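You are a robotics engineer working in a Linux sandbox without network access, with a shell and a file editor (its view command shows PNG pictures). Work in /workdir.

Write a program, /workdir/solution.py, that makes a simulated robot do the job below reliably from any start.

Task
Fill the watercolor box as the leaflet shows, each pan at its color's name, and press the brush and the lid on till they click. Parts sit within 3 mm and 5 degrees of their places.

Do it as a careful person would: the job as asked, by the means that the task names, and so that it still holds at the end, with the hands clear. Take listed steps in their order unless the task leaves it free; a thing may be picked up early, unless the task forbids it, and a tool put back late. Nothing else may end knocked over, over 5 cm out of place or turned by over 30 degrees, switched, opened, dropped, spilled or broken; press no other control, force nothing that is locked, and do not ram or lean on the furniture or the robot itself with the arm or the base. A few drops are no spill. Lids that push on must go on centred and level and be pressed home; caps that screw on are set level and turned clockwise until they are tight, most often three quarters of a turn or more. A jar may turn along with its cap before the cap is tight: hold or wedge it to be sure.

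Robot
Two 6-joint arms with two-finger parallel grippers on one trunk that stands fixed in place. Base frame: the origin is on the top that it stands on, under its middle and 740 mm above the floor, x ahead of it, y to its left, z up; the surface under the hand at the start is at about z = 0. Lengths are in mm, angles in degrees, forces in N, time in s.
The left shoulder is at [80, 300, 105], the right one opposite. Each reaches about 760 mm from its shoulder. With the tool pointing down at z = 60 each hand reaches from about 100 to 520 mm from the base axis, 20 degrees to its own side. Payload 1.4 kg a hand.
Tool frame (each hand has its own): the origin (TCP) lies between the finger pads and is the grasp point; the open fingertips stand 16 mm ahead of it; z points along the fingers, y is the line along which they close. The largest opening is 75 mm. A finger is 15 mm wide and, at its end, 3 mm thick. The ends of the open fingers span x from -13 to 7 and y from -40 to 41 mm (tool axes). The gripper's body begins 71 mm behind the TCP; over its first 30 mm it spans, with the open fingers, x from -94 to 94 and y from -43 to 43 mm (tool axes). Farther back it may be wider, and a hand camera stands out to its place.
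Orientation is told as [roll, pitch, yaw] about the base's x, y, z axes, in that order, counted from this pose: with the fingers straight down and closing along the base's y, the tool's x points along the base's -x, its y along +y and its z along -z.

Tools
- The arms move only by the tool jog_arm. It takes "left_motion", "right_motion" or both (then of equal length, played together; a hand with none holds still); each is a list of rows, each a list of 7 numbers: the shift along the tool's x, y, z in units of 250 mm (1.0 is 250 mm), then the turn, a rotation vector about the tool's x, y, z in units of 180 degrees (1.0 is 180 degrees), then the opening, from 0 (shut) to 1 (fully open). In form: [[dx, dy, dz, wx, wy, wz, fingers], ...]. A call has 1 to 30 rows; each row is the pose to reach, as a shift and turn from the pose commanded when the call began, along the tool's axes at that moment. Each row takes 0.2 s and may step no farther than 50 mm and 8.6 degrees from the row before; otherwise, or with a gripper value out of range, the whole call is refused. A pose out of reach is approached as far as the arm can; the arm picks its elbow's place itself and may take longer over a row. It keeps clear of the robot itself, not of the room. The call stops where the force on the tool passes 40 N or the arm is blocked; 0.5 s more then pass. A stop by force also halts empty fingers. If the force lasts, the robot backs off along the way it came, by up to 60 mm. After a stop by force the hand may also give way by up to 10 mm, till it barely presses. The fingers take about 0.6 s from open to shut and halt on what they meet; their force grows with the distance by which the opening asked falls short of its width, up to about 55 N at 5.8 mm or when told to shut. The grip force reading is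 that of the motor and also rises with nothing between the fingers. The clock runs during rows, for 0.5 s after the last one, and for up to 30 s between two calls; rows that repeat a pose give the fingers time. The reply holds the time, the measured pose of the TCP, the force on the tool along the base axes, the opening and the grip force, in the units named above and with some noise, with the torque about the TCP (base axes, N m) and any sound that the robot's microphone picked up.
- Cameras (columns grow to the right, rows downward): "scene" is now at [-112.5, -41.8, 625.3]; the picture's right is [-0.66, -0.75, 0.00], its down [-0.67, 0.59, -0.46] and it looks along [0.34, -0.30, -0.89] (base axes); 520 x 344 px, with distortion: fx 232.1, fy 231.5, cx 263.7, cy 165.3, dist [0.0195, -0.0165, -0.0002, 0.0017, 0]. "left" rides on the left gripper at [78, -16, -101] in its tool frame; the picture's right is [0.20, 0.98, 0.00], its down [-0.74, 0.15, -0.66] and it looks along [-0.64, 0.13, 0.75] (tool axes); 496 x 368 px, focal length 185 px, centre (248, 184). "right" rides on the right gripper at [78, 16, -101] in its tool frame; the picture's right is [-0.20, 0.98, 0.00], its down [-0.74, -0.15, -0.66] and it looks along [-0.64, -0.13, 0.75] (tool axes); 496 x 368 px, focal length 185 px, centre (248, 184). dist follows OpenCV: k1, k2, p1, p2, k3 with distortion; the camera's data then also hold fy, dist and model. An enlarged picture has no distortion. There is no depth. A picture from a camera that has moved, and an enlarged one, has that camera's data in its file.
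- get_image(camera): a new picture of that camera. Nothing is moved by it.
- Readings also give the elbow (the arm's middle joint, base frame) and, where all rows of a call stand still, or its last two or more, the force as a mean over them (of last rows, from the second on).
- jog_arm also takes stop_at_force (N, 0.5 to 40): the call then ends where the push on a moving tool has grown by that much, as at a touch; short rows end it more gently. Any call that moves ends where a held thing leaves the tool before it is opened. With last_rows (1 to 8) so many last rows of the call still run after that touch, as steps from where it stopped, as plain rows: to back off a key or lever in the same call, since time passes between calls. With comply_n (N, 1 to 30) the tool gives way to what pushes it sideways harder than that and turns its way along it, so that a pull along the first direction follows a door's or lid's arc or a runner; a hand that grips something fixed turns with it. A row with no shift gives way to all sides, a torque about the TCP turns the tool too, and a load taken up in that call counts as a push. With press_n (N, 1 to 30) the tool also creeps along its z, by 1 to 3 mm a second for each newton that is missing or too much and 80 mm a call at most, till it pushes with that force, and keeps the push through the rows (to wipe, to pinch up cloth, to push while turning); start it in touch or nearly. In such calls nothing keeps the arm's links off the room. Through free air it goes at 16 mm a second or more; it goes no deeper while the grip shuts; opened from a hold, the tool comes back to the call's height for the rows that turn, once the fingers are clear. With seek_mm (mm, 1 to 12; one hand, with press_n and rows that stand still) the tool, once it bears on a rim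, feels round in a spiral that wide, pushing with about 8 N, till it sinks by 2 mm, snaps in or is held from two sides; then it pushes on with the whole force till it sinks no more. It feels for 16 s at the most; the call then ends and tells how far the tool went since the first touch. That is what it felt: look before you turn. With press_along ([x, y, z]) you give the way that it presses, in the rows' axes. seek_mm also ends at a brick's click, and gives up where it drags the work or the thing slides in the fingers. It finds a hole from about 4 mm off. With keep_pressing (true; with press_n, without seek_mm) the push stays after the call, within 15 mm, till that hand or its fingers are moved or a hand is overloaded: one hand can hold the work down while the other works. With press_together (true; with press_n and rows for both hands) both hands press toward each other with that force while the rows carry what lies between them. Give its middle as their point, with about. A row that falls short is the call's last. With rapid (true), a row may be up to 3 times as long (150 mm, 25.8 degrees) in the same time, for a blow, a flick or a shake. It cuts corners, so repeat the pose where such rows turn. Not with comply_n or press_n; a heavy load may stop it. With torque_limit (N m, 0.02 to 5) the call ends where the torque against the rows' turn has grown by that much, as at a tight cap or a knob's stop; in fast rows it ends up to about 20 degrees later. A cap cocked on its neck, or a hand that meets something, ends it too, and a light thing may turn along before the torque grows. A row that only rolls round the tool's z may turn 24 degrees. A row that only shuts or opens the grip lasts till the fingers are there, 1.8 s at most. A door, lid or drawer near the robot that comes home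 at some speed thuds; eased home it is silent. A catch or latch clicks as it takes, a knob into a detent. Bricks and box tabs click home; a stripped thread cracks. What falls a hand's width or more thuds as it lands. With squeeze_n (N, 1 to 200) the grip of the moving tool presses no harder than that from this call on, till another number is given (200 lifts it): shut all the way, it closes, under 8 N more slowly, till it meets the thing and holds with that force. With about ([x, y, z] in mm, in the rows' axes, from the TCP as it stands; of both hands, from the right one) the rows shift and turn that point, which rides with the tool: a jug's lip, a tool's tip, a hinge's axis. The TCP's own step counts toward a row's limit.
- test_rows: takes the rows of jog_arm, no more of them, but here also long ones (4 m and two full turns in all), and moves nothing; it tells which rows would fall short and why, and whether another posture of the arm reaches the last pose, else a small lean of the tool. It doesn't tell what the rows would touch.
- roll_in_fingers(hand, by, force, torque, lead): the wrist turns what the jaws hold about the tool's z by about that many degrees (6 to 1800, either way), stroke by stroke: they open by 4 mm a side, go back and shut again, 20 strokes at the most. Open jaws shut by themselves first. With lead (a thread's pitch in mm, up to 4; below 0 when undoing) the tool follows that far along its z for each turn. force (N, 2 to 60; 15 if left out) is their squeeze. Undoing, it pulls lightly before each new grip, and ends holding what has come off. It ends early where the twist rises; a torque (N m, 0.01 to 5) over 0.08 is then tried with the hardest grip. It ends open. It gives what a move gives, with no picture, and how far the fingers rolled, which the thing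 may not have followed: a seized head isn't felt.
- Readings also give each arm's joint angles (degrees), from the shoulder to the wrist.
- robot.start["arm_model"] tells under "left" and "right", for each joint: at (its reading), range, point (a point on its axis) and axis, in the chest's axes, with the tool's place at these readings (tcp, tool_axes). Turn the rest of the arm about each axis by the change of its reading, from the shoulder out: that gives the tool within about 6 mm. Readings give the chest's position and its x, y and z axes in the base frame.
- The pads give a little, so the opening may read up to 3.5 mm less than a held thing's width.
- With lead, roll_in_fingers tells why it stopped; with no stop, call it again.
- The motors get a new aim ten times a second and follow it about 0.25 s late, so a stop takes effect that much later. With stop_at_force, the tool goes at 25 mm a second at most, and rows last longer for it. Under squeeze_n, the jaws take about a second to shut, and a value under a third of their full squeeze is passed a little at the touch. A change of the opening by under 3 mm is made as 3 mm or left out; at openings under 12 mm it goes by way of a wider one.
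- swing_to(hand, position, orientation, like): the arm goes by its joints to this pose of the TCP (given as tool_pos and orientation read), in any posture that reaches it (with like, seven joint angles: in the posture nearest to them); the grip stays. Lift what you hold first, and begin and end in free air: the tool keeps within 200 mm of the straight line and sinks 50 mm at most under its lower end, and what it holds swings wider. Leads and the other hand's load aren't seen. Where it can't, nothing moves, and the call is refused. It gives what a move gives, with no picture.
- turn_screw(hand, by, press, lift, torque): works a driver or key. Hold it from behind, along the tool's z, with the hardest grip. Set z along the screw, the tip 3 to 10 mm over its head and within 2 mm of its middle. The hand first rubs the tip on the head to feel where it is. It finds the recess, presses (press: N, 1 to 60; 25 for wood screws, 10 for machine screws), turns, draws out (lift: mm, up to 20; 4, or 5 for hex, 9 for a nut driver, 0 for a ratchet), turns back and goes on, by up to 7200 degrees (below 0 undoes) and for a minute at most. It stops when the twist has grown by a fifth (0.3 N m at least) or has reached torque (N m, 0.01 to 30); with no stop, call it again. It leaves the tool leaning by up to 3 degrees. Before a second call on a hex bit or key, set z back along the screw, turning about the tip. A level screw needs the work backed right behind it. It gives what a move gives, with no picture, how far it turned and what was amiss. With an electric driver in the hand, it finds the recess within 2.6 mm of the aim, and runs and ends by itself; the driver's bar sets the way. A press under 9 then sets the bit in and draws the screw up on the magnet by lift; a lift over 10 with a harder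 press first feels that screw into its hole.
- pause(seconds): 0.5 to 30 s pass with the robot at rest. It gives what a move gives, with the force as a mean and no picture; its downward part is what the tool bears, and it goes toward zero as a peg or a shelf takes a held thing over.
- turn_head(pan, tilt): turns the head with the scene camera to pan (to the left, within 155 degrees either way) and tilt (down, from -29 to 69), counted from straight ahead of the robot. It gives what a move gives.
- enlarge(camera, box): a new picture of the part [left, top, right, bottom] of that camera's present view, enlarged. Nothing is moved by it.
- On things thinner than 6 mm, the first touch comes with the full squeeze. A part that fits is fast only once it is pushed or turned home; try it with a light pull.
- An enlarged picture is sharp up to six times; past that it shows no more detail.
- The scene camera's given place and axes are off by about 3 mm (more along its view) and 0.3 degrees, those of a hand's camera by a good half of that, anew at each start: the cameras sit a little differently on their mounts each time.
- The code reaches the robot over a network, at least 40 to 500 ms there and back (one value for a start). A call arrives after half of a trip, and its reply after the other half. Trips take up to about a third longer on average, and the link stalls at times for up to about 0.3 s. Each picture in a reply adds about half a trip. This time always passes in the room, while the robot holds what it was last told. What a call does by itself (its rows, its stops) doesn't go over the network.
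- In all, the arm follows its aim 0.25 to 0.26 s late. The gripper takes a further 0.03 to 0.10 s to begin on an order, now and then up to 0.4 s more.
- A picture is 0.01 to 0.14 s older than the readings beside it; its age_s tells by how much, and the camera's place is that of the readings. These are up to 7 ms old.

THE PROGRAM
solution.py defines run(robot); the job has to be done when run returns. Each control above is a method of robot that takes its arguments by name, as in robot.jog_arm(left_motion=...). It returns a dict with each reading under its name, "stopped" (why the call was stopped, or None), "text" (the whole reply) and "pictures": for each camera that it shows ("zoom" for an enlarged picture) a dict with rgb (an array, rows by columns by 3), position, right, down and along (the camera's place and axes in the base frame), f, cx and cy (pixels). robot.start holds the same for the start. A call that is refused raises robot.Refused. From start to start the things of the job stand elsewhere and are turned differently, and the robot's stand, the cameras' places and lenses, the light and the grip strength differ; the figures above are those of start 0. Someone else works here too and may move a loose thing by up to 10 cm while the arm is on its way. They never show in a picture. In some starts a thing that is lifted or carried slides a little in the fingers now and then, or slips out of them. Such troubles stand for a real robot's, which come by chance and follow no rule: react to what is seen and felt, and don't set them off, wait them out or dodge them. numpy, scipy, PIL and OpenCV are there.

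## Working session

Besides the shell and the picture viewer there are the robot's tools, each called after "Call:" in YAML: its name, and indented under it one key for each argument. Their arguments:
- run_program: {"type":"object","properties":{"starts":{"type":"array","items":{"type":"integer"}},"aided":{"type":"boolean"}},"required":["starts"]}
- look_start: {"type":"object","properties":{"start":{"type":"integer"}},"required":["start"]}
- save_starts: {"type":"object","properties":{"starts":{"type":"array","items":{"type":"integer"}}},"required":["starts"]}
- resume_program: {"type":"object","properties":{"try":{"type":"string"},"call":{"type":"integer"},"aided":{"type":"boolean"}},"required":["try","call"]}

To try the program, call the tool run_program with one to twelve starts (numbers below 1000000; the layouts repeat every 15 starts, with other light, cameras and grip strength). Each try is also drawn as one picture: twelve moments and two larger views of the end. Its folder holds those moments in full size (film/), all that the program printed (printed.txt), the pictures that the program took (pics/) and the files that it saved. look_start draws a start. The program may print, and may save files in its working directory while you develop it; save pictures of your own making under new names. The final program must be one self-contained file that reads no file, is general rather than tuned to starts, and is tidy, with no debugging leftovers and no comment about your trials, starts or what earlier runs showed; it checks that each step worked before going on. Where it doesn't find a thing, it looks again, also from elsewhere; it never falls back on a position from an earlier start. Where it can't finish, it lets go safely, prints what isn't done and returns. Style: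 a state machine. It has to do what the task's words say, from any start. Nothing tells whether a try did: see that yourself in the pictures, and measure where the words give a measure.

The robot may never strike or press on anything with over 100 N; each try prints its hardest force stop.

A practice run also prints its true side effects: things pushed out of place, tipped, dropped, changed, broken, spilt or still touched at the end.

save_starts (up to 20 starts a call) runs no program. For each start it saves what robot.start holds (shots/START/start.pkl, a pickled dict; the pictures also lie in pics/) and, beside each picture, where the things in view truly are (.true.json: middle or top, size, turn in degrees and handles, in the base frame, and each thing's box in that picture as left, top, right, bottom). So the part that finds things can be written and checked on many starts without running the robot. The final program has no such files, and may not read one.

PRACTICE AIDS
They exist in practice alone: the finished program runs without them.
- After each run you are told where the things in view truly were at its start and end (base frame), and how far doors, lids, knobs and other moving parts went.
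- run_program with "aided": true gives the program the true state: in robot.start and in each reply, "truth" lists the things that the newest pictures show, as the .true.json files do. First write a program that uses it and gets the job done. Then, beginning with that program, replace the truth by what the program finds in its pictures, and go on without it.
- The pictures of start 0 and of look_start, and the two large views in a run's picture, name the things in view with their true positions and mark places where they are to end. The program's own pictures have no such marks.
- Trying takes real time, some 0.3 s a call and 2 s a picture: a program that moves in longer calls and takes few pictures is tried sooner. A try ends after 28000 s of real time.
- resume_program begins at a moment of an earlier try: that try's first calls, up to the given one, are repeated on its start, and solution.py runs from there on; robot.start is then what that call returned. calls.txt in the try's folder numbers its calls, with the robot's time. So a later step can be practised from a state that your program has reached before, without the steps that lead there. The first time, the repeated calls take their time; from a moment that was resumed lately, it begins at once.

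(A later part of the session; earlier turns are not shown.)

```bash
cd /workdir; cat src/p7_bench.py
```

```text
# ---------------------------------------------------------------------------------------------
# The bench: what is known of the things on it, and the ways to look at them
# ---------------------------------------------------------------------------------------------

AREA = ((-60, -900), (920, 900))  # the corners of the part of the table that is searched
ZOOMS = {"brush": 1.5, "lid": 2.0}  # for a close look; smaller parts take more

# Doubts in the pose of a thing
LEVEL = (3, 3, 0.3, 0.3, 0.3, 3)  # that is taken to stand level,
LOOSE = (5, 5, 3, 1, 1, 3)  # that is seen from an arm whose errors are not quite known,
UNTAUGHT = np.array([14, 14, 12, 2.5, 2.5, 3])  # or not known at all,
SHIFTED = np.array([14, 14, 1.5, 0.5, 0.5, 3])  # that may have been pushed along the table,
GRIPPED = np.array([3, 0.4, 2.5, 0.6, 4, 0.6])  # that was just gripped,
HELD = np.array([1, 0.4, 0.8, 0.4, 1.5, 0.4])  # that was seen in the grip.


def gets_past(thing, goals, blocks):
    """For each goal, whether the tray or the lid keeps clear of the blocks as it slides there."""
    ways = (np.reshape(goals, (-1, 4, 4)) - thing.pose)[:, None, :3, 3]
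    rim = carry(thing.pose, loop(2 * BLOCKS[thing.kind][0][1][:2], (0, 0, 2), 15)[:, POINT])
    margin, clear = min(20, gaps(rim, 0, blocks).min() - 3), np.ones(len(ways), bool)
    for share in np.linspace(1, 0.05, 20):
        clear[clear] = gaps(rim + share * ways[clear], 0, blocks).min(1) > margin
    return clear


class Bench:
    def __init__(self, robot):
        self.robot = robot
        self.arms = [Arm(robot, hand) for hand in SIDE]
        self.tray, self.leaflet, self.rest = (Thing(k, k) for k in ("tray", "leaflet", "rest"))
        self.parts = job_parts()
        self.leaflet_merit = -1.0  # how well the leaflet showed when its pose was taken
        self.tray_is_rough = False  # it was found anew, and not yet measured from close by
        self.overviews = []  # the head camera's latest pictures, each with its mask
        self.footholds = [pose[:2, 3] for pose in (np.eye(4), *map(arm_base, SIDE))]

    def blocks(self, *skip):
        return [block for thing in (self.tray, self.leaflet, self.rest, *self.parts)
                if thing.pose is not None and thing not in skip
                for block in blocks_of(thing.kind, thing.pose)]

    def deck(self):
        return blocks_of("tray", self.tray.pose)[:1]

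    def box(self):
        """The blocks of the tray and of the parts that are in it."""
        return [block for thing in (self.tray, *self.seated())
                for block in blocks_of(thing.kind, thing.pose)]

    def seated(self):
        return [part for part in self.parts if part.done]

    def latched(self):
        return [part for part in self.seated() if part.kind in LATCHED]

    def other(self, arm):
        return self.arms[1 - self.arms.index(arm)]

    def room(self, arm, *skip, other=None):
        """The room that an arm has; other is the posture of the second arm, if not its present."""
        middles, radii = self.other(arm).balls(other)
        return Room(arm, self.blocks(*skip),
                    (np.vstack([middles, POLE_BALLS[:, :3]]), np.r_[radii, POLE_BALLS[:, 3]]))

    def put(self, thing, pose, measured=False):
        """Note a thing's pose; the brush's rest, and what lies in the tray, go along with it."""
        thing.pose, thing.lost = pose, False
        sides = [np.linspace(-h, h, 2 + int(h / 18)) for h in BLOCKS[thing.kind][0][1][:2]]
        self.footholds += list(carry(pose, grid(*sides, (0,)))[:, :2])
        on_rest = thing.kind == "brush" and abs(pose[2, 3] - BRUSH_AXIS) < 3
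        if on_rest and (measured or not thing.tries):
            self.rest.pose = levelled(pose) @ shift(-3)
        for part in self.seated() if thing is self.tray else ():
            part.pose = pose @ part.seat

    # Moving through free air

    def go(self, arm, postures, opening=None):
        """Take an arm to the first of these postures that it can get to; tells whether it did."""
        balls = hand_balls(arm.hand, round(max(arm.width, opening or 0)))
        if arm.load is not None:
            balls = np.vstack([balls, load_balls(arm.load.kind, arm.held)])
        room = self.room(arm, arm.load)
        for margin, posture in itertools.product((20 if arm.looks > 1 else 30, 10), postures[:6]):
            way = room.route(posture, balls, margin)
            if way is not None:
                arm.follow(way, opening)
                return True
        return False

    def park(self, *arms, swing=0.0):
        for arm in arms:
            posture = np.r_[swing * SIDE[arm.hand], PARKED[1:]]
            if abs(arm.joints - posture).max() > 8:
                self.go(arm, [posture])

    def take(self, arm):
        """Make this the working arm: park the other, and learn its errors from the tray."""
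        self.park(self.other(arm))
        if arm.taught:
            return
        tray, known = self.tray, self.tray.pose
        for rolls in ((0, 30, -30), (70, 50, 30), (-70, -50, -30)):
            arm.find_fingertips()
            if self.go(arm, vantages(self.room(arm), tray.middle, 110, rolls), OPENING):
                self.see_tray(arm, learn=True)
        arm.taught = True
        if arm.looks < 3 or np.linalg.norm(arm.errors / ERROR_SPREADS) > 5:
            tray.lost = True
            if not self.find(tray) or apart(tray.pose, known) > 10:
                arm.forget()
                raise Trouble("the tray was moved while an arm learned from it")

    def visit(self, point):
        """Bring a hand's camera over a point; gives that arm, or None if neither gets there."""
        for arm in self.arms[::1 if point[1] > 0 else -1]:
            if vantages(self.room(arm, other=PARKED), point, 150):
                self.take(arm)
                if self.go(arm, vantages(self.room(arm), point, 150), OPENING):
                    return arm
        return None

    # Searching

    def overview(self):
        """A sharp picture of all that the head camera sees, with its mask."""
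        size = np.array(self.robot.start["pictures"]["scene"]["rgb"].shape[1::-1])
        boxes = [[int(edge) for edge in (*corner, *(corner + 0.4 * size))]
                 for corner in grid(*np.outer(size, (0, 0.3, 0.6)))]
        view = View.joined([View.of(self.robot.enlarge(camera="scene", box=box)["pictures"]["zoom"])
                            for box in boxes])
        self.overviews = self.overviews[-2:] + [(view, past_robot(view, self.arms))]
        return self.overviews[-1]

    def find_leaflet(self):
        """Find the leaflet in the newest picture of the head camera."""
        fit = find_leaflet(*self.overviews[-1], (self.balls(*self.arms, margin=10), ()))
        if fit.merit > self.leaflet_merit:
            self.leaflet.pose, self.leaflet_merit = fit.pose, fit.merit

    def without_leaflet(self, view, free):
        corners = np.vstack([carry(LEAFLET_SHEET, grid((-210, 210), (0, LEAFLET_HEIGHT), (0,))),
                             grid((-210, 210), (190,), (0,))])
        edges = [a + (b - a) * share for a, b in itertools.combinations(corners, 2)
                 for share in np.linspace(0, 1, 12)]
        seen = carry(inverse(view.camera) @ self.leaflet.pose, edges)
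        seen, free = seen[seen[:, 2] > 20], free.copy()
        if len(seen) > 2:
            cv2.fillConvexPoly(free, cv2.convexHull(view.pixels(seen).astype(np.int32)), 0)
        return free

    def search(self, view, free, arm=None):
        """Note where a picture, of the head camera or of this arm's, shows things that are lost."""
        middle, area, spread = (300, 0), AREA, LEVEL
        cover = self.balls(*self.arms, margin=5), ()
        if arm is not None:
            middle = view.on_level(view.show(carry(arm.pose, (0, 0, 100))), 0)[:2]
            area, spread, cover = middle + np.array([[-190], [190]]), LOOSE, self.cover(arm)
        table = ground_colour(view, middle, 240, free)
        maps, free = features(view, table), self.without_leaflet(view, free)
        things = [self.tray, *self.parts]
        for pattern in PATTERNS:
            kind = pattern.kind
            lost = {thing.name: thing for thing in things if thing.kind == kind and thing.lost}
            if not lost or kind == "tray" and arm is not None:
                continue
            reach, twist = 4 if kind == "pan" else 12, 0.7 * pattern.yaws.step * (kind not in ROUND)
            fits = [settle(view, kind, pose, reach, twist, spread, cover, self.outline(kind))
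                    for pose in likely_poses(view, maps, free, pattern, area)]
            for fit in sorted(fits, key=lambda found: -found.share):
                name = paint_of(view, fit.pose, table) if kind == "pan" else kind
                pose = levelled(fit.pose, BRUSH_AXIS * (kind == "brush"))
                known = [blocks_of(t.kind, t.pose)[0] for t in things if not t.lost]
                if (fit.share > pattern.share and fit.sight > 0.5 and name in lost
                        and (kind == "tray" or gaps(pose[:3, 3] + (0, 0, 10), 0, known) > 5)
                        and all(apart(pose, miss) > 15 for miss in lost[name].missed)):
                    self.tray_is_rough |= kind == "tray" and any(a.looks for a in self.arms)
                    self.put(lost.pop(name), pose)
        view.layers.clear()

    def find(self, *things):
        """Look from more and more places until these things are found; tells whether they are."""
        for picture in self.pictures():
            self.search(*picture)
            if not any(thing.lost for thing in things):
                return True
        return False

    def pictures(self):
        """Pictures with their masks: past the arms, with the hands' cameras, then to the sides."""
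        for swing in (0, 60):
            self.park(*self.arms, swing=swing)
            yield self.overview()
        self.park(*self.arms)
        for spot in () if self.tray.lost else self.blind_spots():
            arm = self.visit(spot)
            if arm is not None:
                yield self.hand_picture(arm)
        self.park(*self.arms)
        pan, tilt = (float(angle) for angle in self.robot.start["head pan, tilt"])
        for aside in (35, -35):
            self.robot.turn_head(pan=pan + aside, tilt=tilt)
            picture = self.overview()
            self.robot.turn_head(pan=pan, tilt=tilt)
            yield picture

    def hand_picture(self, arm):
        view = arm.look()
        return view, past_robot(view, self.arms, 5), arm

    def blind_spots(self):
        """Where lost parts last were, and places near the things that the head camera can't see."""
        spots = grid(np.arange(40, 720, 20), np.arange(-760, 761, 20), (12,))
        for view, free in self.overviews:
            pixels = view.show(spots)
            seen = sample(self.without_leaflet(view, free), pixels) * view.holds(pixels)
            spots = spots[seen == 0]
        spots = spots[cdist(spots[:, :2], self.footholds[:3]).min(1) > 75]
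        spots = spots[gaps(spots, 0, blocks_of("leaflet", self.leaflet.pose)) > 15]
        chosen = [part.middle for part in self.parts if part.lost and part.pose is not None]
        while len(spots) and len(chosen) < 8:
            chosen.append(spots[cdist(spots[:, :2], self.footholds[3:]).min(1).argmin()])
            spots = spots[np.linalg.norm(spots - chosen[-1], axis=1) > 130]
        return chosen

    # Places on the table

    def table_spots(self):
        """Places that surely lie on the table: between those at which something stood."""
        spots = grid(np.arange(60, 800, 20), np.arange(-560, 561, 20), (0,))
        planes = ConvexHull(self.footholds).equations
        return spots[(spots[:, :2] @ planes[:, :2].T + planes[:, 2]).max(1) < 0]

    def bare_spots(self, radius, lane):
        """Places round which the table showed bare, or held only things that are now elsewhere.

        None of them lies on the blocks of the lane.
        """
        spots = self.table_spots()
        spots = spots[gaps(spots + (0, 0, 2), radius, [*self.blocks(), *ROBOT_FEET, *lane]) > 0]
        view, free = self.overviews[-1]
        bare = features(view, ground_colour(view, (300, 0), 240, free))["bare"] * free
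        view.layers.clear()
        disc = np.vstack([loop(size * radius, (0, 0, 0), 6)[:, POINT] for size in (0.4, 1, 1.6, 2)])
        points = spots[:, None] + disc
        vacated = KDTree(self.footholds[3:]).query(points[..., :2])[0] < 28
        return spots[np.maximum(sample(bare, view.show(points)), vacated).mean(1) > 0.9]

    def slides(self, thing, *skip):
        """The poses to which the tray or the lid can slide on a straight line, nearest first."""
        poses = [shift(*spot - thing.pose[:3, 3] * (1, 1, 0)) @ thing.pose
                 for spot in self.table_spots()]
        poses.sort(key=lambda pose: apart(pose, thing.pose))
        blocks = self.blocks(thing, *self.seated(), *skip) + ROBOT_FEET
        return list(itertools.compress(poses, gets_past(thing, poses, blocks)))

    # Looking from close by

    def outline(self, kind):
        return tray_outline(self.parts) if kind == "tray" else OUTLINES[kind]

    def balls(self, *arms, margin=0.0):
        balls = np.vstack([np.c_[arm.balls()] for arm in arms])
        return balls[:, :3], balls[:, 3] + margin

    def cover(self, arm, blocks=()):
        """What may hide edges from an arm's camera: its hand, and these blocks."""
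        middles, radii = self.balls(arm, margin=1)
        return (middles[20:], radii[20:]), blocks

    def see_tray(self, arm, learn=False):
        """The tray's pose as this arm's camera sees it, or None if it is not in its place."""
        tray, load, outline = self.tray, arm.load, self.outline("tray")
        cover = self.cover(arm, blocks_of(load.kind, arm.load_pose)[load.kind == "lid":]
                           if load is not None else ())
        inside = [block for part in self.seated() for block in opaque(part.kind, part.seat)]
        eye = (inverse(tray.pose) @ arm.pose @ arm.mount)[:3, 3]
        outline = outline[~hidden(eye, outline[:, POINT], None, inside)]
        for _ in range(2):
            view = arm.look()
            fit = fit_outline(view, outline, tray.pose, (4, 4, 2, 0.7, 0.7, 1), 4, cover)
            if fit.share < 0.6 or arm.looks < 3:
                wide = hunt(view, outline, tray.pose, UNTAUGHT if arm.looks < 3 else SHIFTED, cover)
                fit = wide if wide.share > fit.share + 0.08 else fit
            off = apart(fit.pose, tray.pose)
            if (fit.share > (0.33 if off < 3 else 0.5) and fit.sight > 0.08
                    and (arm.looks < 3 or off < (22 if self.tray_is_rough else 12))):
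                break
            arm.rest()
        else:
            return None
        if not learn:
            return fit.pose
        moved = arm.looks >= 3 and (self.tray_is_rough or off > 6)
        doubt = 60 if moved else 1.5
        seen = arm.learn(fit.pose, tray.pose, (doubt, doubt, 0.6, 0.2, 0.2, doubt / 4))
        if moved:
            self.put(tray, levelled(seen))
            self.tray_is_rough = False
        return seen

    def see(self, arm, thing, reach=12.0):
        """Measure a thing that lies under the hand; tells whether it is there."""
        kind, known = thing.kind, thing.pose
        if kind == "tray":
            return self.see_tray(arm, learn=True) is not None
        if kind in POCKETS and (known[2, 3] > 4 or tilt_of(known) > 5):
            return False
        view = arm.look(carry(known, sights(kind)), ZOOMS.get(kind, 2 if reach > 20 else 3))
        guesses, spread = [known], LOOSE
        if kind == "brush":  # it may lie on its rest or on the table, and point either way
            guesses = [levelled(known, z) @ way for z in {known[2, 3], BRUSH_AXIS, BRUSH_RADIUS}
                       for way in (np.eye(4), flat(-39, 0, 180))]
            spread = (5, 5, 3 if reach > 20 else 0.5, 1, 1.5 if reach > 20 else 0.5, 3)
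        fit = best_of(settle(view, kind, guess, reach, 5 * (kind not in ROUND), spread,
                             self.cover(arm)) for guess in guesses)
        seen = fit.pose
        if fit.share < 0.6 or fit.sight < 0.3 or not self.matches(view, thing, seen):
            return False
        if kind != "brush" and known[2, 3] < 4:
            doubt = 4 if arm.looks < 3 or apart(seen, known) < 10 else 100
            seen = arm.learn(seen, levelled(known), np.hypot(
                2 * fit.spread, (doubt, doubt, 0.7, 1.5, 1.5, 100 if kind in ROUND else doubt)))
        height = min((guess[2, 3] for guess in guesses), key=lambda z: abs(z - seen[2, 3]))
        height += (seen[2, 3] - height) * (1 if kind in ("pan", "brush") else 0.5)
        self.put(thing, flat(*seen[:2, 3], yaw_of(known if kind in ROUND else seen), height), True)
        return True

    def matches(self, view, thing, pose):
        """Whether what shows at a pose can be this thing: a pan on the table by its paint."""
        return (thing.kind != "pan" or gaps(pose[:3, 3], 0, self.deck()) < 10
                or thing.name == paint_of(view, pose, ground_colour(view, pose[:3, 3], 50)))

    def fit_astray(self, arm, part, guess):
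        """The fit of a small part near a guess, where it may lie tilted or on top of something."""
        kind, cover = part.kind, self.cover(arm, self.box())
        view = arm.look(carry(guess, sights(kind)), 2.5)
        fit = fit_outline(view, OUTLINES[kind], guess, (2, 2, 2, 3, 3, 2), 2.5, cover, LAYERS[kind])
        if fit.share < 0.8:
            taken = [other.middle for other in self.parts if other is not part and not other.lost]
            elsewhere = rummage(view, kind, guess, cover, taken)
            fit = elsewhere if elsewhere.merit > fit.merit + 0.12 else fit
        fit.pose = max(fit.pose @ twins(kind), key=lambda pose: (pose * guess)[:3, :3].sum())
        fit.share *= fit.sight > 0.3 and self.matches(view, part, fit.pose)
        return fit

    def see_astray(self, arm, part):
        """Measure a part that does not stand on the table; tells whether it is there."""
        fit = self.fit_astray(arm, part, part.pose) if part.kind in POCKETS else None
        if fit is None or fit.share < 0.7:
            return False
        self.put(part, fit.pose)
        return True

    def see_bare(self, arm, spot):
        """Whether nothing shows on the table where the held part is to be set down."""
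        view, pose = arm.look(), arm.load_pose
        size = 2 * BLOCKS[arm.load.kind][0][1][:2] + 30
        points = carry(levelled(spot), np.pad(patch(size, (0, 0), 2), ((0, 0), (0, 1))))
        cover = self.cover(arm, blocks_of(arm.load.kind, pose)[arm.load.kind == "lid":])
        points = points[~hidden(view.camera[:3, 3], points, *cover) & view.holds(view.show(points))]
        bare = features(view, ground_colour(view, spot[:3, 3], 80))["bare"]
        points = points[sample(bare, view.show(points)) < 0.3]
        return (cdist(points, points) < 7).sum(1).max(initial=0) < 33

    def see_load(self, arm, plan):
        """Measure how the part lies in the fingers; tells whether it was seen there."""
        kind, grip, first = arm.load.kind, plan.grip, plan.hold is None
        layer, outline, cover = LAYERS[kind], OUTLINES[kind], self.cover(arm, self.box())
        view = arm.look(carry(arm.load_pose, sights(kind)), ZOOMS.get(kind, 3.5))
        order = [1, 0, 2, 4, 3, 5] if grip.crosswise else list(range(6))
        hold = Fit(arm.held, 0.9, 1, GRIPPED) if first else plan.hold
        fit = fit_outline(view, outline, arm.pose @ hold.pose, hold.spread[order], 3, cover, layer)
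        if fit.share < hold.share - 0.1:  # it may have slid
            slips = grid(np.arange(-14, 14.1, 1.5), (0,), np.arange(-12, 5, 1.5), (0,),
                         np.arange(-24, 25, 4), (0,))[:, order]
            pivot = shift(*carry(grip.tool, (0, 0, 10)))
            poses = arm.pose @ inverse(grip.tool) @ pivot @ nudge(slips) @ inverse(pivot)
            contrasts = outline_contrast(view, outline[::1 + len(outline) // 100], poses, 3, layer)
            slid = best_of(fit_outline(view, outline, pose, GRIPPED[order], 2, cover, layer)
                           for pose in poses[np.argsort(-contrasts)[:3]])
            if slid.share > fit.share + 0.13:
                fit, first = slid, True
        if fit.share < 0.55:
            return False
        arm.held = inverse(arm.pose) @ fit.pose
        if first:
            plan.hold = Fit(arm.held, min(fit.share, 0.9), fit.sight, HELD)
        return True

    def see_seated(self, arm, part):
        """The fit of a part that was let go of in its pocket, as an offset from its seat."""
        part.done = True
        frame = self.see_tray(arm)
        part.done = False
        if frame is None:
            return None
        fit = self.fit_astray(arm, part, frame @ part.seat)
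        fit.pose = inverse(frame @ part.seat) @ fit.pose
        return fit
```

```bash
cd /workdir; cat src/p9_job.py
```

```text
# ---------------------------------------------------------------------------------------------
# The job
# ---------------------------------------------------------------------------------------------

class Job:
    """The state machine. Each state is a method that returns the next one, or None at the end."""

    TRIES = 8  # troubles with one part before it is given up
    STROKES = 14  # of the fingertips on a lid that lies too far off
    STEPS = 450  # states before the whole job is given up

    def __init__(self, robot):
        self.bench = Bench(Listener(robot))
        self.part = self.plan = self.arm = None  # what is being worked on, how and by which arm
        self.frame = None  # the tray's pose as the working arm's camera last saw it
        self.strokes = 0
        self.shoved = False  # the leaflet has been pushed back
        self.postponed = set()  # parts that no hand gets at until something else has been moved

    def run(self):
        state = self.survey
        for _ in range(self.STEPS):
            try:
                state = state()
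            except (Trouble, ValueError, self.bench.robot.Refused) as trouble:
                print(f"{self.part.name if self.part else 'survey'}: {trouble}")
                state = self.recover
            if state is None:
                break
        self.finish()

    # States: finding and planning

    def survey(self):
        """Look at the bench, once before the arms move and once when they are out of the way."""
        bench, things = self.bench, [self.bench.tray, *self.bench.parts]
        for _ in range(2):
            picture = bench.overview()
            bench.find_leaflet()
            for thing in things:
                thing.lost = True
            bench.search(*picture)
            for arm in bench.arms:
                arm.find_fingertips()
                bench.park(arm)
        for thing in things:
            thing.lost = thing.pose is None
        if any(thing.lost for thing in things):
            bench.find(*things)
        return self.choose

    def choose(self):
        latched = self.bench.latched()
        for part in latched[self.bench.robot.catches:]:
            part.done = False  # its catch was heard to let go
        left = [part for part in self.bench.parts if not part.done]
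        self.part = next((part for part in left
                          if part.tries < self.TRIES and part not in self.postponed), None)
        if self.part is None or self.part.kind == "lid" and len(left) > 1:
            self.part = next((part for part in left if part in self.postponed), None)
            return None if self.part is None or self.shoved else self.shove
        if self.bench.tray.lost:
            return self.find
        propped = self.bench.leaflet.pose[2, 3] > 15  # its foot lies on something
        if self.part.pose is None and not self.shoved and (propped or self.part.tries > 3):
            return self.shove
        return self.find if self.part.lost else self.prepare

    def find(self):
        if not self.bench.find(self.bench.tray, self.part):
            self.part.missed.clear()
            self.part.tries += 2
            raise Trouble("it, or the tray, is nowhere to be seen")
        return self.prepare

    def prepare(self):
        """Choose the hand and the grip. A tray that lies awkwardly is drawn nearer first.

        If the lid will need the tray's place, that is done before the brush is in the way.
        """
        bench, tray, lid = self.bench, self.bench.tray, self.bench.parts[-1]
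        self.plan = plan_to_seat(bench, self.part, self.arm)
        if (self.plan is None and self.part is lid and self.strokes < self.STROKES
                and plan_to_pull(bench, lid) is not None):
            return self.drag
        far = self.part is not lid and stretch_to(tray.pose) > 400
        awkward = far or self.plan is None
        if self.part.kind == "brush" and lid.pose is not None:
            awkward |= stretch_to(lid.pose) > 570
        if awkward and tray.tries + tray.moves < 7:
            drawing = plan_to_draw_in(bench, self.arm)
            if drawing is None and far and (self.plan is None or self.plan.cost > 12):
                drawing = plan_to_clear(bench, self.arm)
            self.plan = drawing or self.plan
        if self.plan is None:
            self.postponed.add(self.part)
            close_by = gaps(self.part.middle, 0, blocks_of("leaflet", bench.leaflet.pose)) < 35
            return self.shove if close_by and not self.shoved else self.choose
        self.part, self.arm, taught = self.plan.thing, self.plan.arm, self.plan.arm.taught
        bench.take(self.arm)
        return self.reach if taught else self.choose

    # States: taking a thing

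    def reach(self):
        """Bring the open hand over the thing and measure where that lies."""
        bench, arm, part, plan = self.bench, self.arm, self.part, self.plan
        planned = part.pose
        tool = planned @ plan.twin @ plan.grip.tool
        lookout = approach(tool, part.kind)[0]
        part.barred.append((arm.hand, tool))  # should there be no way, or nothing show from there
        if not bench.go(arm, [arm.posture_for(lookout)], plan.grip.width + 14):
            raise Trouble("there is no free way to it")
        if np.linalg.norm((arm.pose - lookout)[:3, 3]) > 10:
            arm.slide(lookout, step=7)
        arm.find_fingertips()
        self.check_place(arm)
        part.barred.pop()
        off = motion_of(inverse(planned) @ part.pose)
        return self.grasp if np.linalg.norm(off[:3]) < 7 and abs(off[5]) < 10 else self.choose

    def grasp(self):
        arm, part, plan = self.arm, self.part, self.plan
        tool = part.pose @ plan.twin @ plan.grip.tool
        if arm.arrive(approach(tool, part.kind)[1], 2.5) > 5 or arm.arrive(tool, 1.7) > 4:
            part.barred.append((arm.hand, tool))
            raise Trouble("the fingers did not get down beside it")
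        arm.set_fingers(0, squeeze_n=40 if part.kind in POCKETS else 55)
        arm.load, arm.held = part, inverse(plan.grip.tool)
        self.check_hold()
        if part.kind == "tray":
            return self.draw_in
        self.bench.see_load(arm, plan)
        arm.slide(*approach(arm.pose, part.kind)[::-1])
        self.check_hold()
        return self.carry

    def carry(self):
        bench, arm, part = self.bench, self.arm, self.part
        self.frame = bench.tray.pose
        if not bench.go(arm, [arm.posture_for(approach(self.tool_at(np.eye(4)), part.kind)[0])]):
            raise Trouble("there is no free way to carry it")
        self.measure(learn=True)
        if self.plan.spot is not None and not bench.see_bare(arm, self.plan.spot):
            raise Trouble("something lies where it was to be set down")
        arm.slide(approach(self.tool_at(np.eye(4)), part.kind)[1])
        if self.plan.spot is not None:
            return self.set_down
        return {"brush": self.clip, "lid": self.close}.get(part.kind, self.insert)

    def set_down(self):
        self.arm.slide(self.tool_at(shift(z=-1.5)), step=6)
        self.let_go()
        self.part.moves += 1
        self.bench.put(self.part, self.plan.spot)
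        self.bench.see(self.arm, self.part)
        return self.choose

    # States: seating a part

    def insert(self):
        """Lower a part into its pocket; if it rests on the rim, dip it in by a corner."""
        arm, part = self.arm, self.part
        way = np.array([shift(z=z) for z in np.linspace(DECK - FLOOR + 2.5, -2, 5)])
        for attempt in range(5):
            if attempt:
                arm.slide(shift(z=7) @ arm.pose)
                ways = [corner_first(part.kind, heading) for heading in (45, 135, 225, 315)]
                room, balls = self.bench.room(arm, part), hand_balls(arm.hand, round(arm.width + 1))
                ways.sort(key=lambda way: -room.left_at(
                    arm.posture_for(self.tool_at(way[::3])), balls).min())
                way = ways[(attempt - 1) % 2]
            self.align(way[0])
            arm.trace(self.tool_at(way))
            if sits(part.kind, nudge(self.measure())):
                return self.release
        raise Trouble("it does not go into its pocket")

    def clip(self):
        """Lower the brush into its clips and press it till it clicks."""
        for along in (0, 0, 1, -1):
            self.align(shift(along, 0, 14))
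            self.arm.slide(self.tool_at(shift(along, 0, 2)), step=2.5)
            if self.measure()[2] < 4.5:
                for force in (12, 18):
                    self.press(self.tool_at(shift(along, 0, -0.5)), force)
                if not self.clicked() and self.measure()[2] < 3.5:
                    return self.tamp
            if self.clicked() or self.lift(8):
                return self.release
        raise Trouble("it does not go down into its clips")

    def tamp(self):
        """Leave the brush lying in its clips, and press on its back with the shut fingertips."""
        bench, arm, part, plan = self.bench, self.arm, self.part, self.plan
        self.let_go()
        part.pose = bench.tray.pose @ part.seat
        arm.set_fingers(0)
        tool = plan.goal_twin @ plan.grip.tool
        tool[:3, 3] = (0, 0, BRUSH_RADIUS + 5.5 * abs(tool[2, 0])) - FINGER_REACH * tool[:3, 2]
        for force in (12, 18, 24):
            for _ in range(2):
                arm.arrive(shift(z=6) @ self.frame @ part.seat @ tool, 0.8)
                self.frame = self.tray_frame()
            arm.slide(self.frame @ part.seat @ tool, step=2.5)
            self.press(self.frame @ part.seat @ tool, force)
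            part.done = self.clicked()
            if part.done:
                self.back_off()
                return self.choose
        raise Trouble("it does not click into its clips")

    def close(self):
        """Set the lid on the tray and press it home."""
        arm = self.arm
        for attempt in range(4):
            self.align(shift(z=22))
            self.align(shift(z=10))
            arm.slide(self.tool_at(shift(z=2)), step=2.5)
            self.press(self.tool_at(np.eye(4)), 22)
            if not self.clicked():
                arm.play([arm.read_pose] * 3, press_n=20, seek_mm=4 + attempt,
                         press_along=(-arm.pose[2, :3]).tolist())
            if self.clicked() or self.lift(15):
                return self.release
        raise Trouble("it does not click shut")

    def release(self):
        self.let_go()
        self.part.pose = self.bench.tray.pose @ self.part.seat
        self.part.done = self.part.kind in LATCHED
        return self.choose if self.part.done else self.check

    def check(self):
        """Look whether the part sits in its pocket; in doubt, also from elsewhere."""
        bench, arm, part = self.bench, self.arm, self.part
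        for rolls in (None, (40, -40, 0)):
            if rolls is not None:
                bench.go(arm, vantages(bench.room(arm), part.middle, 70, rolls), OPENING)
            fit = bench.see_seated(arm, part)
            if fit is not None and fit.share > 0.55 and sits(part.kind, fit.pose):
                part.done = True
                return self.choose
        if fit is None:
            part.done = bench.tray.lost = True
            raise Trouble("the tray does not show")
        part.pose, part.lost = part.pose @ fit.pose, fit.share <= 0.55
        raise Trouble("it does not sit in its place")

    # States: bringing things within reach

    def shove(self):
        """Push the leaflet back a little: it may lie on the part, or stand in an arm's way."""
        bench, stroke = self.bench, plan_to_shove(self.bench)
        self.shoved = True
        if stroke is None:
            return self.choose
        self.point_at(stroke)
        arm, pushed = stroke.arm, shift(*stroke.way) @ stroke.tool
        arm.arrive(stroke.tool, 3)
        arm.slide(pushed, step=4)
        bench.leaflet.pose = shift(*stroke.way / 2) @ levelled(bench.leaflet.pose)
        arm.slide(shift(z=15) @ stroke.tool)
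        bench.park(arm)
        bench.overview()
        bench.leaflet_merit = 0.3
        bench.find_leaflet()
        self.postponed.clear()
        return self.choose

    def draw_in(self):
        """Slide the tray, which is held by an end stop, toward the robot."""
        arm, tray = self.arm, self.bench.tray
        tray.moves, tray.lost = tray.moves + 1, True
        arm.slide(shift(*(self.plan.spot - tray.pose)[:3, 3]) @ arm.pose, step=8)
        self.bench.put(tray, levelled(arm.load_pose))
        self.let_go()
        self.bench.tray_is_rough = True
        self.check_place(arm)
        return self.choose

    def drag(self):
        """Pull the lid nearer with the shut fingertips, after a look from where they start."""
        bench, lid = self.bench, self.part
        for looked in (False, True):
            stroke = plan_to_pull(bench, lid)
            if stroke is None:
                raise Trouble("no hand gets at it")
            arm = stroke.arm
            self.point_at(stroke)
            if not looked:
                arm.rest()
                bench.see(arm, lid) or bench.see(arm, lid, 35)
        arm.arrive(shift(z=12) @ stroke.tool, 3)
        self.strokes += 1
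        lid.lost, lid.missed = True, []
        lid.barred.append((arm.hand, stroke.tool))  # should the lid stay where it is
        arm.play(stroke.rows())
        self.back_off()
        return self.choose

    # States: troubles

    def recover(self):
        """Get the hands free. What is still held is taken elsewhere."""
        arm, part = self.arm, self.part
        if part is None:
            return None
        part.tries += 1
        if part.tries > 2 * self.TRIES:
            return None
        if arm is not None and arm.load is not None:
            if self.clicked():
                return self.release
            if self.holding() and part.kind != "tray":
                return self.reroute
            return self.retrieve
        self.back_off()
        return self.choose

    def retrieve(self):
        """Look for a thing that has left the fingers, first right under them."""
        bench, arm, part = self.bench, self.arm, self.part
        fallen = levelled(arm.load_pose)
        part.lost, arm.load = True, None
        arm.set_fingers(arm.width + 8)
        self.back_off()
        if part.kind in POCKETS:
            part.pose = shift(z=DECK * (gaps(fallen[:3, 3], 0, bench.deck()) < 1)) @ fallen
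            bench.see_astray(arm, part)
        return self.choose

    def reroute(self):
        """Choose a new goal for the held part: its seat if the tray was moved, else the table."""
        bench, arm, part = self.bench, self.arm, self.part
        self.back_off()
        spots = [None] if bench.tray.lost and bench.find(bench.tray) else []
        room, balls = bench.room(arm, part), hand_balls(arm.hand, round(arm.width + 5))
        places = resting_places(bench, part, [arm])
        if self.plan.spot is not None:
            places.sort(key=lambda place: apart(place, self.plan.spot) < 30)
        for spot in spots + places + [shift(z=4) @ place for place in places]:
            goal = bench.tray.pose @ part.seat if spot is None else spot
            tools = goal @ twins(part.kind) @ inverse(arm.held)
            costs = room.cost_of(np.array([tools, *approach(tools, part.kind)]), balls, 0.3)
            if costs.min() < np.inf:
                self.plan.spot, self.plan.goal_twin = spot, twins(part.kind)[costs.argmin()]
                return self.carry
        return self.put_back

    def put_back(self):
        """Lower the held part where it was taken, or else where it is, and let go at the touch."""
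        arm, part, plan = self.arm, self.part, self.plan
        taken = part.pose @ plan.twin @ plan.grip.tool
        self.bench.go(arm, [arm.posture_for(shift(z=50) @ taken)])
        down = shift(z=min(taken[2, 3] - arm.pose[2, 3], 0)) @ arm.read_pose
        arm.play(between(arm.read_pose, down, 5), stop_at_force=25)
        self.let_go()
        return self.choose

    def finish(self):
        """Put back anything that is still held, get the hands clear and tell what is not done."""
        try:
            if self.arm is not None and self.arm.load is not None:
                self.put_back()
            self.bench.park(*self.bench.arms)
        except (Trouble, ValueError, self.bench.robot.Refused) as trouble:
            print(f"the hands could not be parked: {trouble}")
        left = [part.name for part in self.bench.parts if not part.done]
        print("Not done: " + ", ".join(left) if left else "The box is filled and closed.")

    # What the states share

    def holding(self):
        return abs(self.arm.width + 1 - self.plan.grip.width) < 4

    def check_hold(self):
        if not self.holding():
            raise Trouble("the fingers do not hold it")

    def check_place(self, arm):
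        """Measure the thing from where the hand is; if it is gone, look around for it."""
        bench, part = self.bench, self.part
        if not (bench.see(arm, part) or bench.see(arm, part, 35) or bench.see_astray(arm, part)):
            part.lost = True
            if part is not bench.tray:
                part.missed.append(part.pose)
                bench.search(*bench.hand_picture(arm))
            raise Trouble("it is not where it was")

    def point_at(self, stroke):
        """Bring the shut fingers over the start of a stroke."""
        self.arm = arm = stroke.arm
        self.bench.take(arm)
        arm.set_fingers(0)
        if not self.bench.go(arm, [arm.posture_for(stroke.hover)]):
            self.part.barred.append((arm.hand, stroke.tool))
            raise Trouble("there is no free way for the fingertips")

    def tool_at(self, offset):
        """The tool's pose that puts the part at this offset from its goal."""
        goal = self.frame @ self.part.seat if self.plan.spot is None else self.plan.spot
        return goal @ offset @ self.plan.goal_twin @ inverse(self.arm.held)

    def tray_frame(self, learn=False):
        frame = self.bench.see_tray(self.arm, learn)
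        if frame is None:
            self.bench.tray.lost = True
            raise Trouble("the tray does not show")
        return frame

    def measure(self, learn=False, load=True):
        """Look at the tray and at the held part; gives the part's offset from its goal."""
        bench, arm, seating = self.bench, self.arm, self.plan.spot is None
        self.check_hold()
        if seating:
            self.frame = self.tray_frame(learn)
        if load and not bench.see_load(arm, self.plan) and seating and self.part.kind == "pan":
            raise Trouble("it does not show in the fingers")
        twin = self.plan.goal_twin
        return motion_of(twin @ inverse(self.tool_at(np.eye(4)) @ arm.held)
                         @ arm.load_pose @ inverse(twin))

    def align(self, offset):
        """Bring the part to this offset from its goal, look by look."""
        for look in range(4):
            self.arm.slide(self.tool_at(offset))
            off = self.measure(load=look == 0) - motion_of(offset)
            if abs(off[:2]).max() < 0.35 and abs(off[2]) < 2 and abs(off[5]) < 0.45:
                break

    def clicked(self):
        """Whether a catch has taken the part that is being worked on."""
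        return (self.part.kind in LATCHED
                and self.bench.robot.catches > len(self.bench.latched()))

    def press(self, tool, force):
        """Unless the part has clicked, push down with the tool at this pose and ease off.

        A slight push is kept up, since a catch lets go again at a slight pull.
        """
        if not self.clicked():
            pushes = force * np.r_[np.linspace(0, 1, 9), 1, 1, 0.6, 0.3, 0.1]
            self.arm.play(self.arm.bearing([tool] * len(pushes), np.outer(pushes, (0, 0, -1))))

    def lift(self, height):
        """Lift the part for another try. Should it click only now, set it back and tell so."""
        down = self.arm.pose
        self.arm.slide(shift(z=height) @ down)
        if self.clicked():
            self.arm.slide(down)
        return self.clicked()

    def let_go(self):
        arm, tight = self.arm, self.plan.spot is None and self.part.kind != "lid"
        arm.set_fingers(arm.width + (5 if tight else 12))
        arm.load = None
        self.postponed.clear()
        arm.slide(*approach(arm.pose, self.part.kind)[::-1])

    def back_off(self):
        """Lift each hand that is down among the things."""
        for arm in self.bench.arms:
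            low = 75 - (arm.pose if arm.load is None else arm.load_pose @ shift(z=20))[2, 3]
            if low > 0:
                up = shift(z=min(low, 25)) @ arm.read_pose
                arm.play(between(arm.read_pose, up, 10) + between(up, up @ shift(z=-20), 10))


def run(robot):
    Job(robot).run()
```

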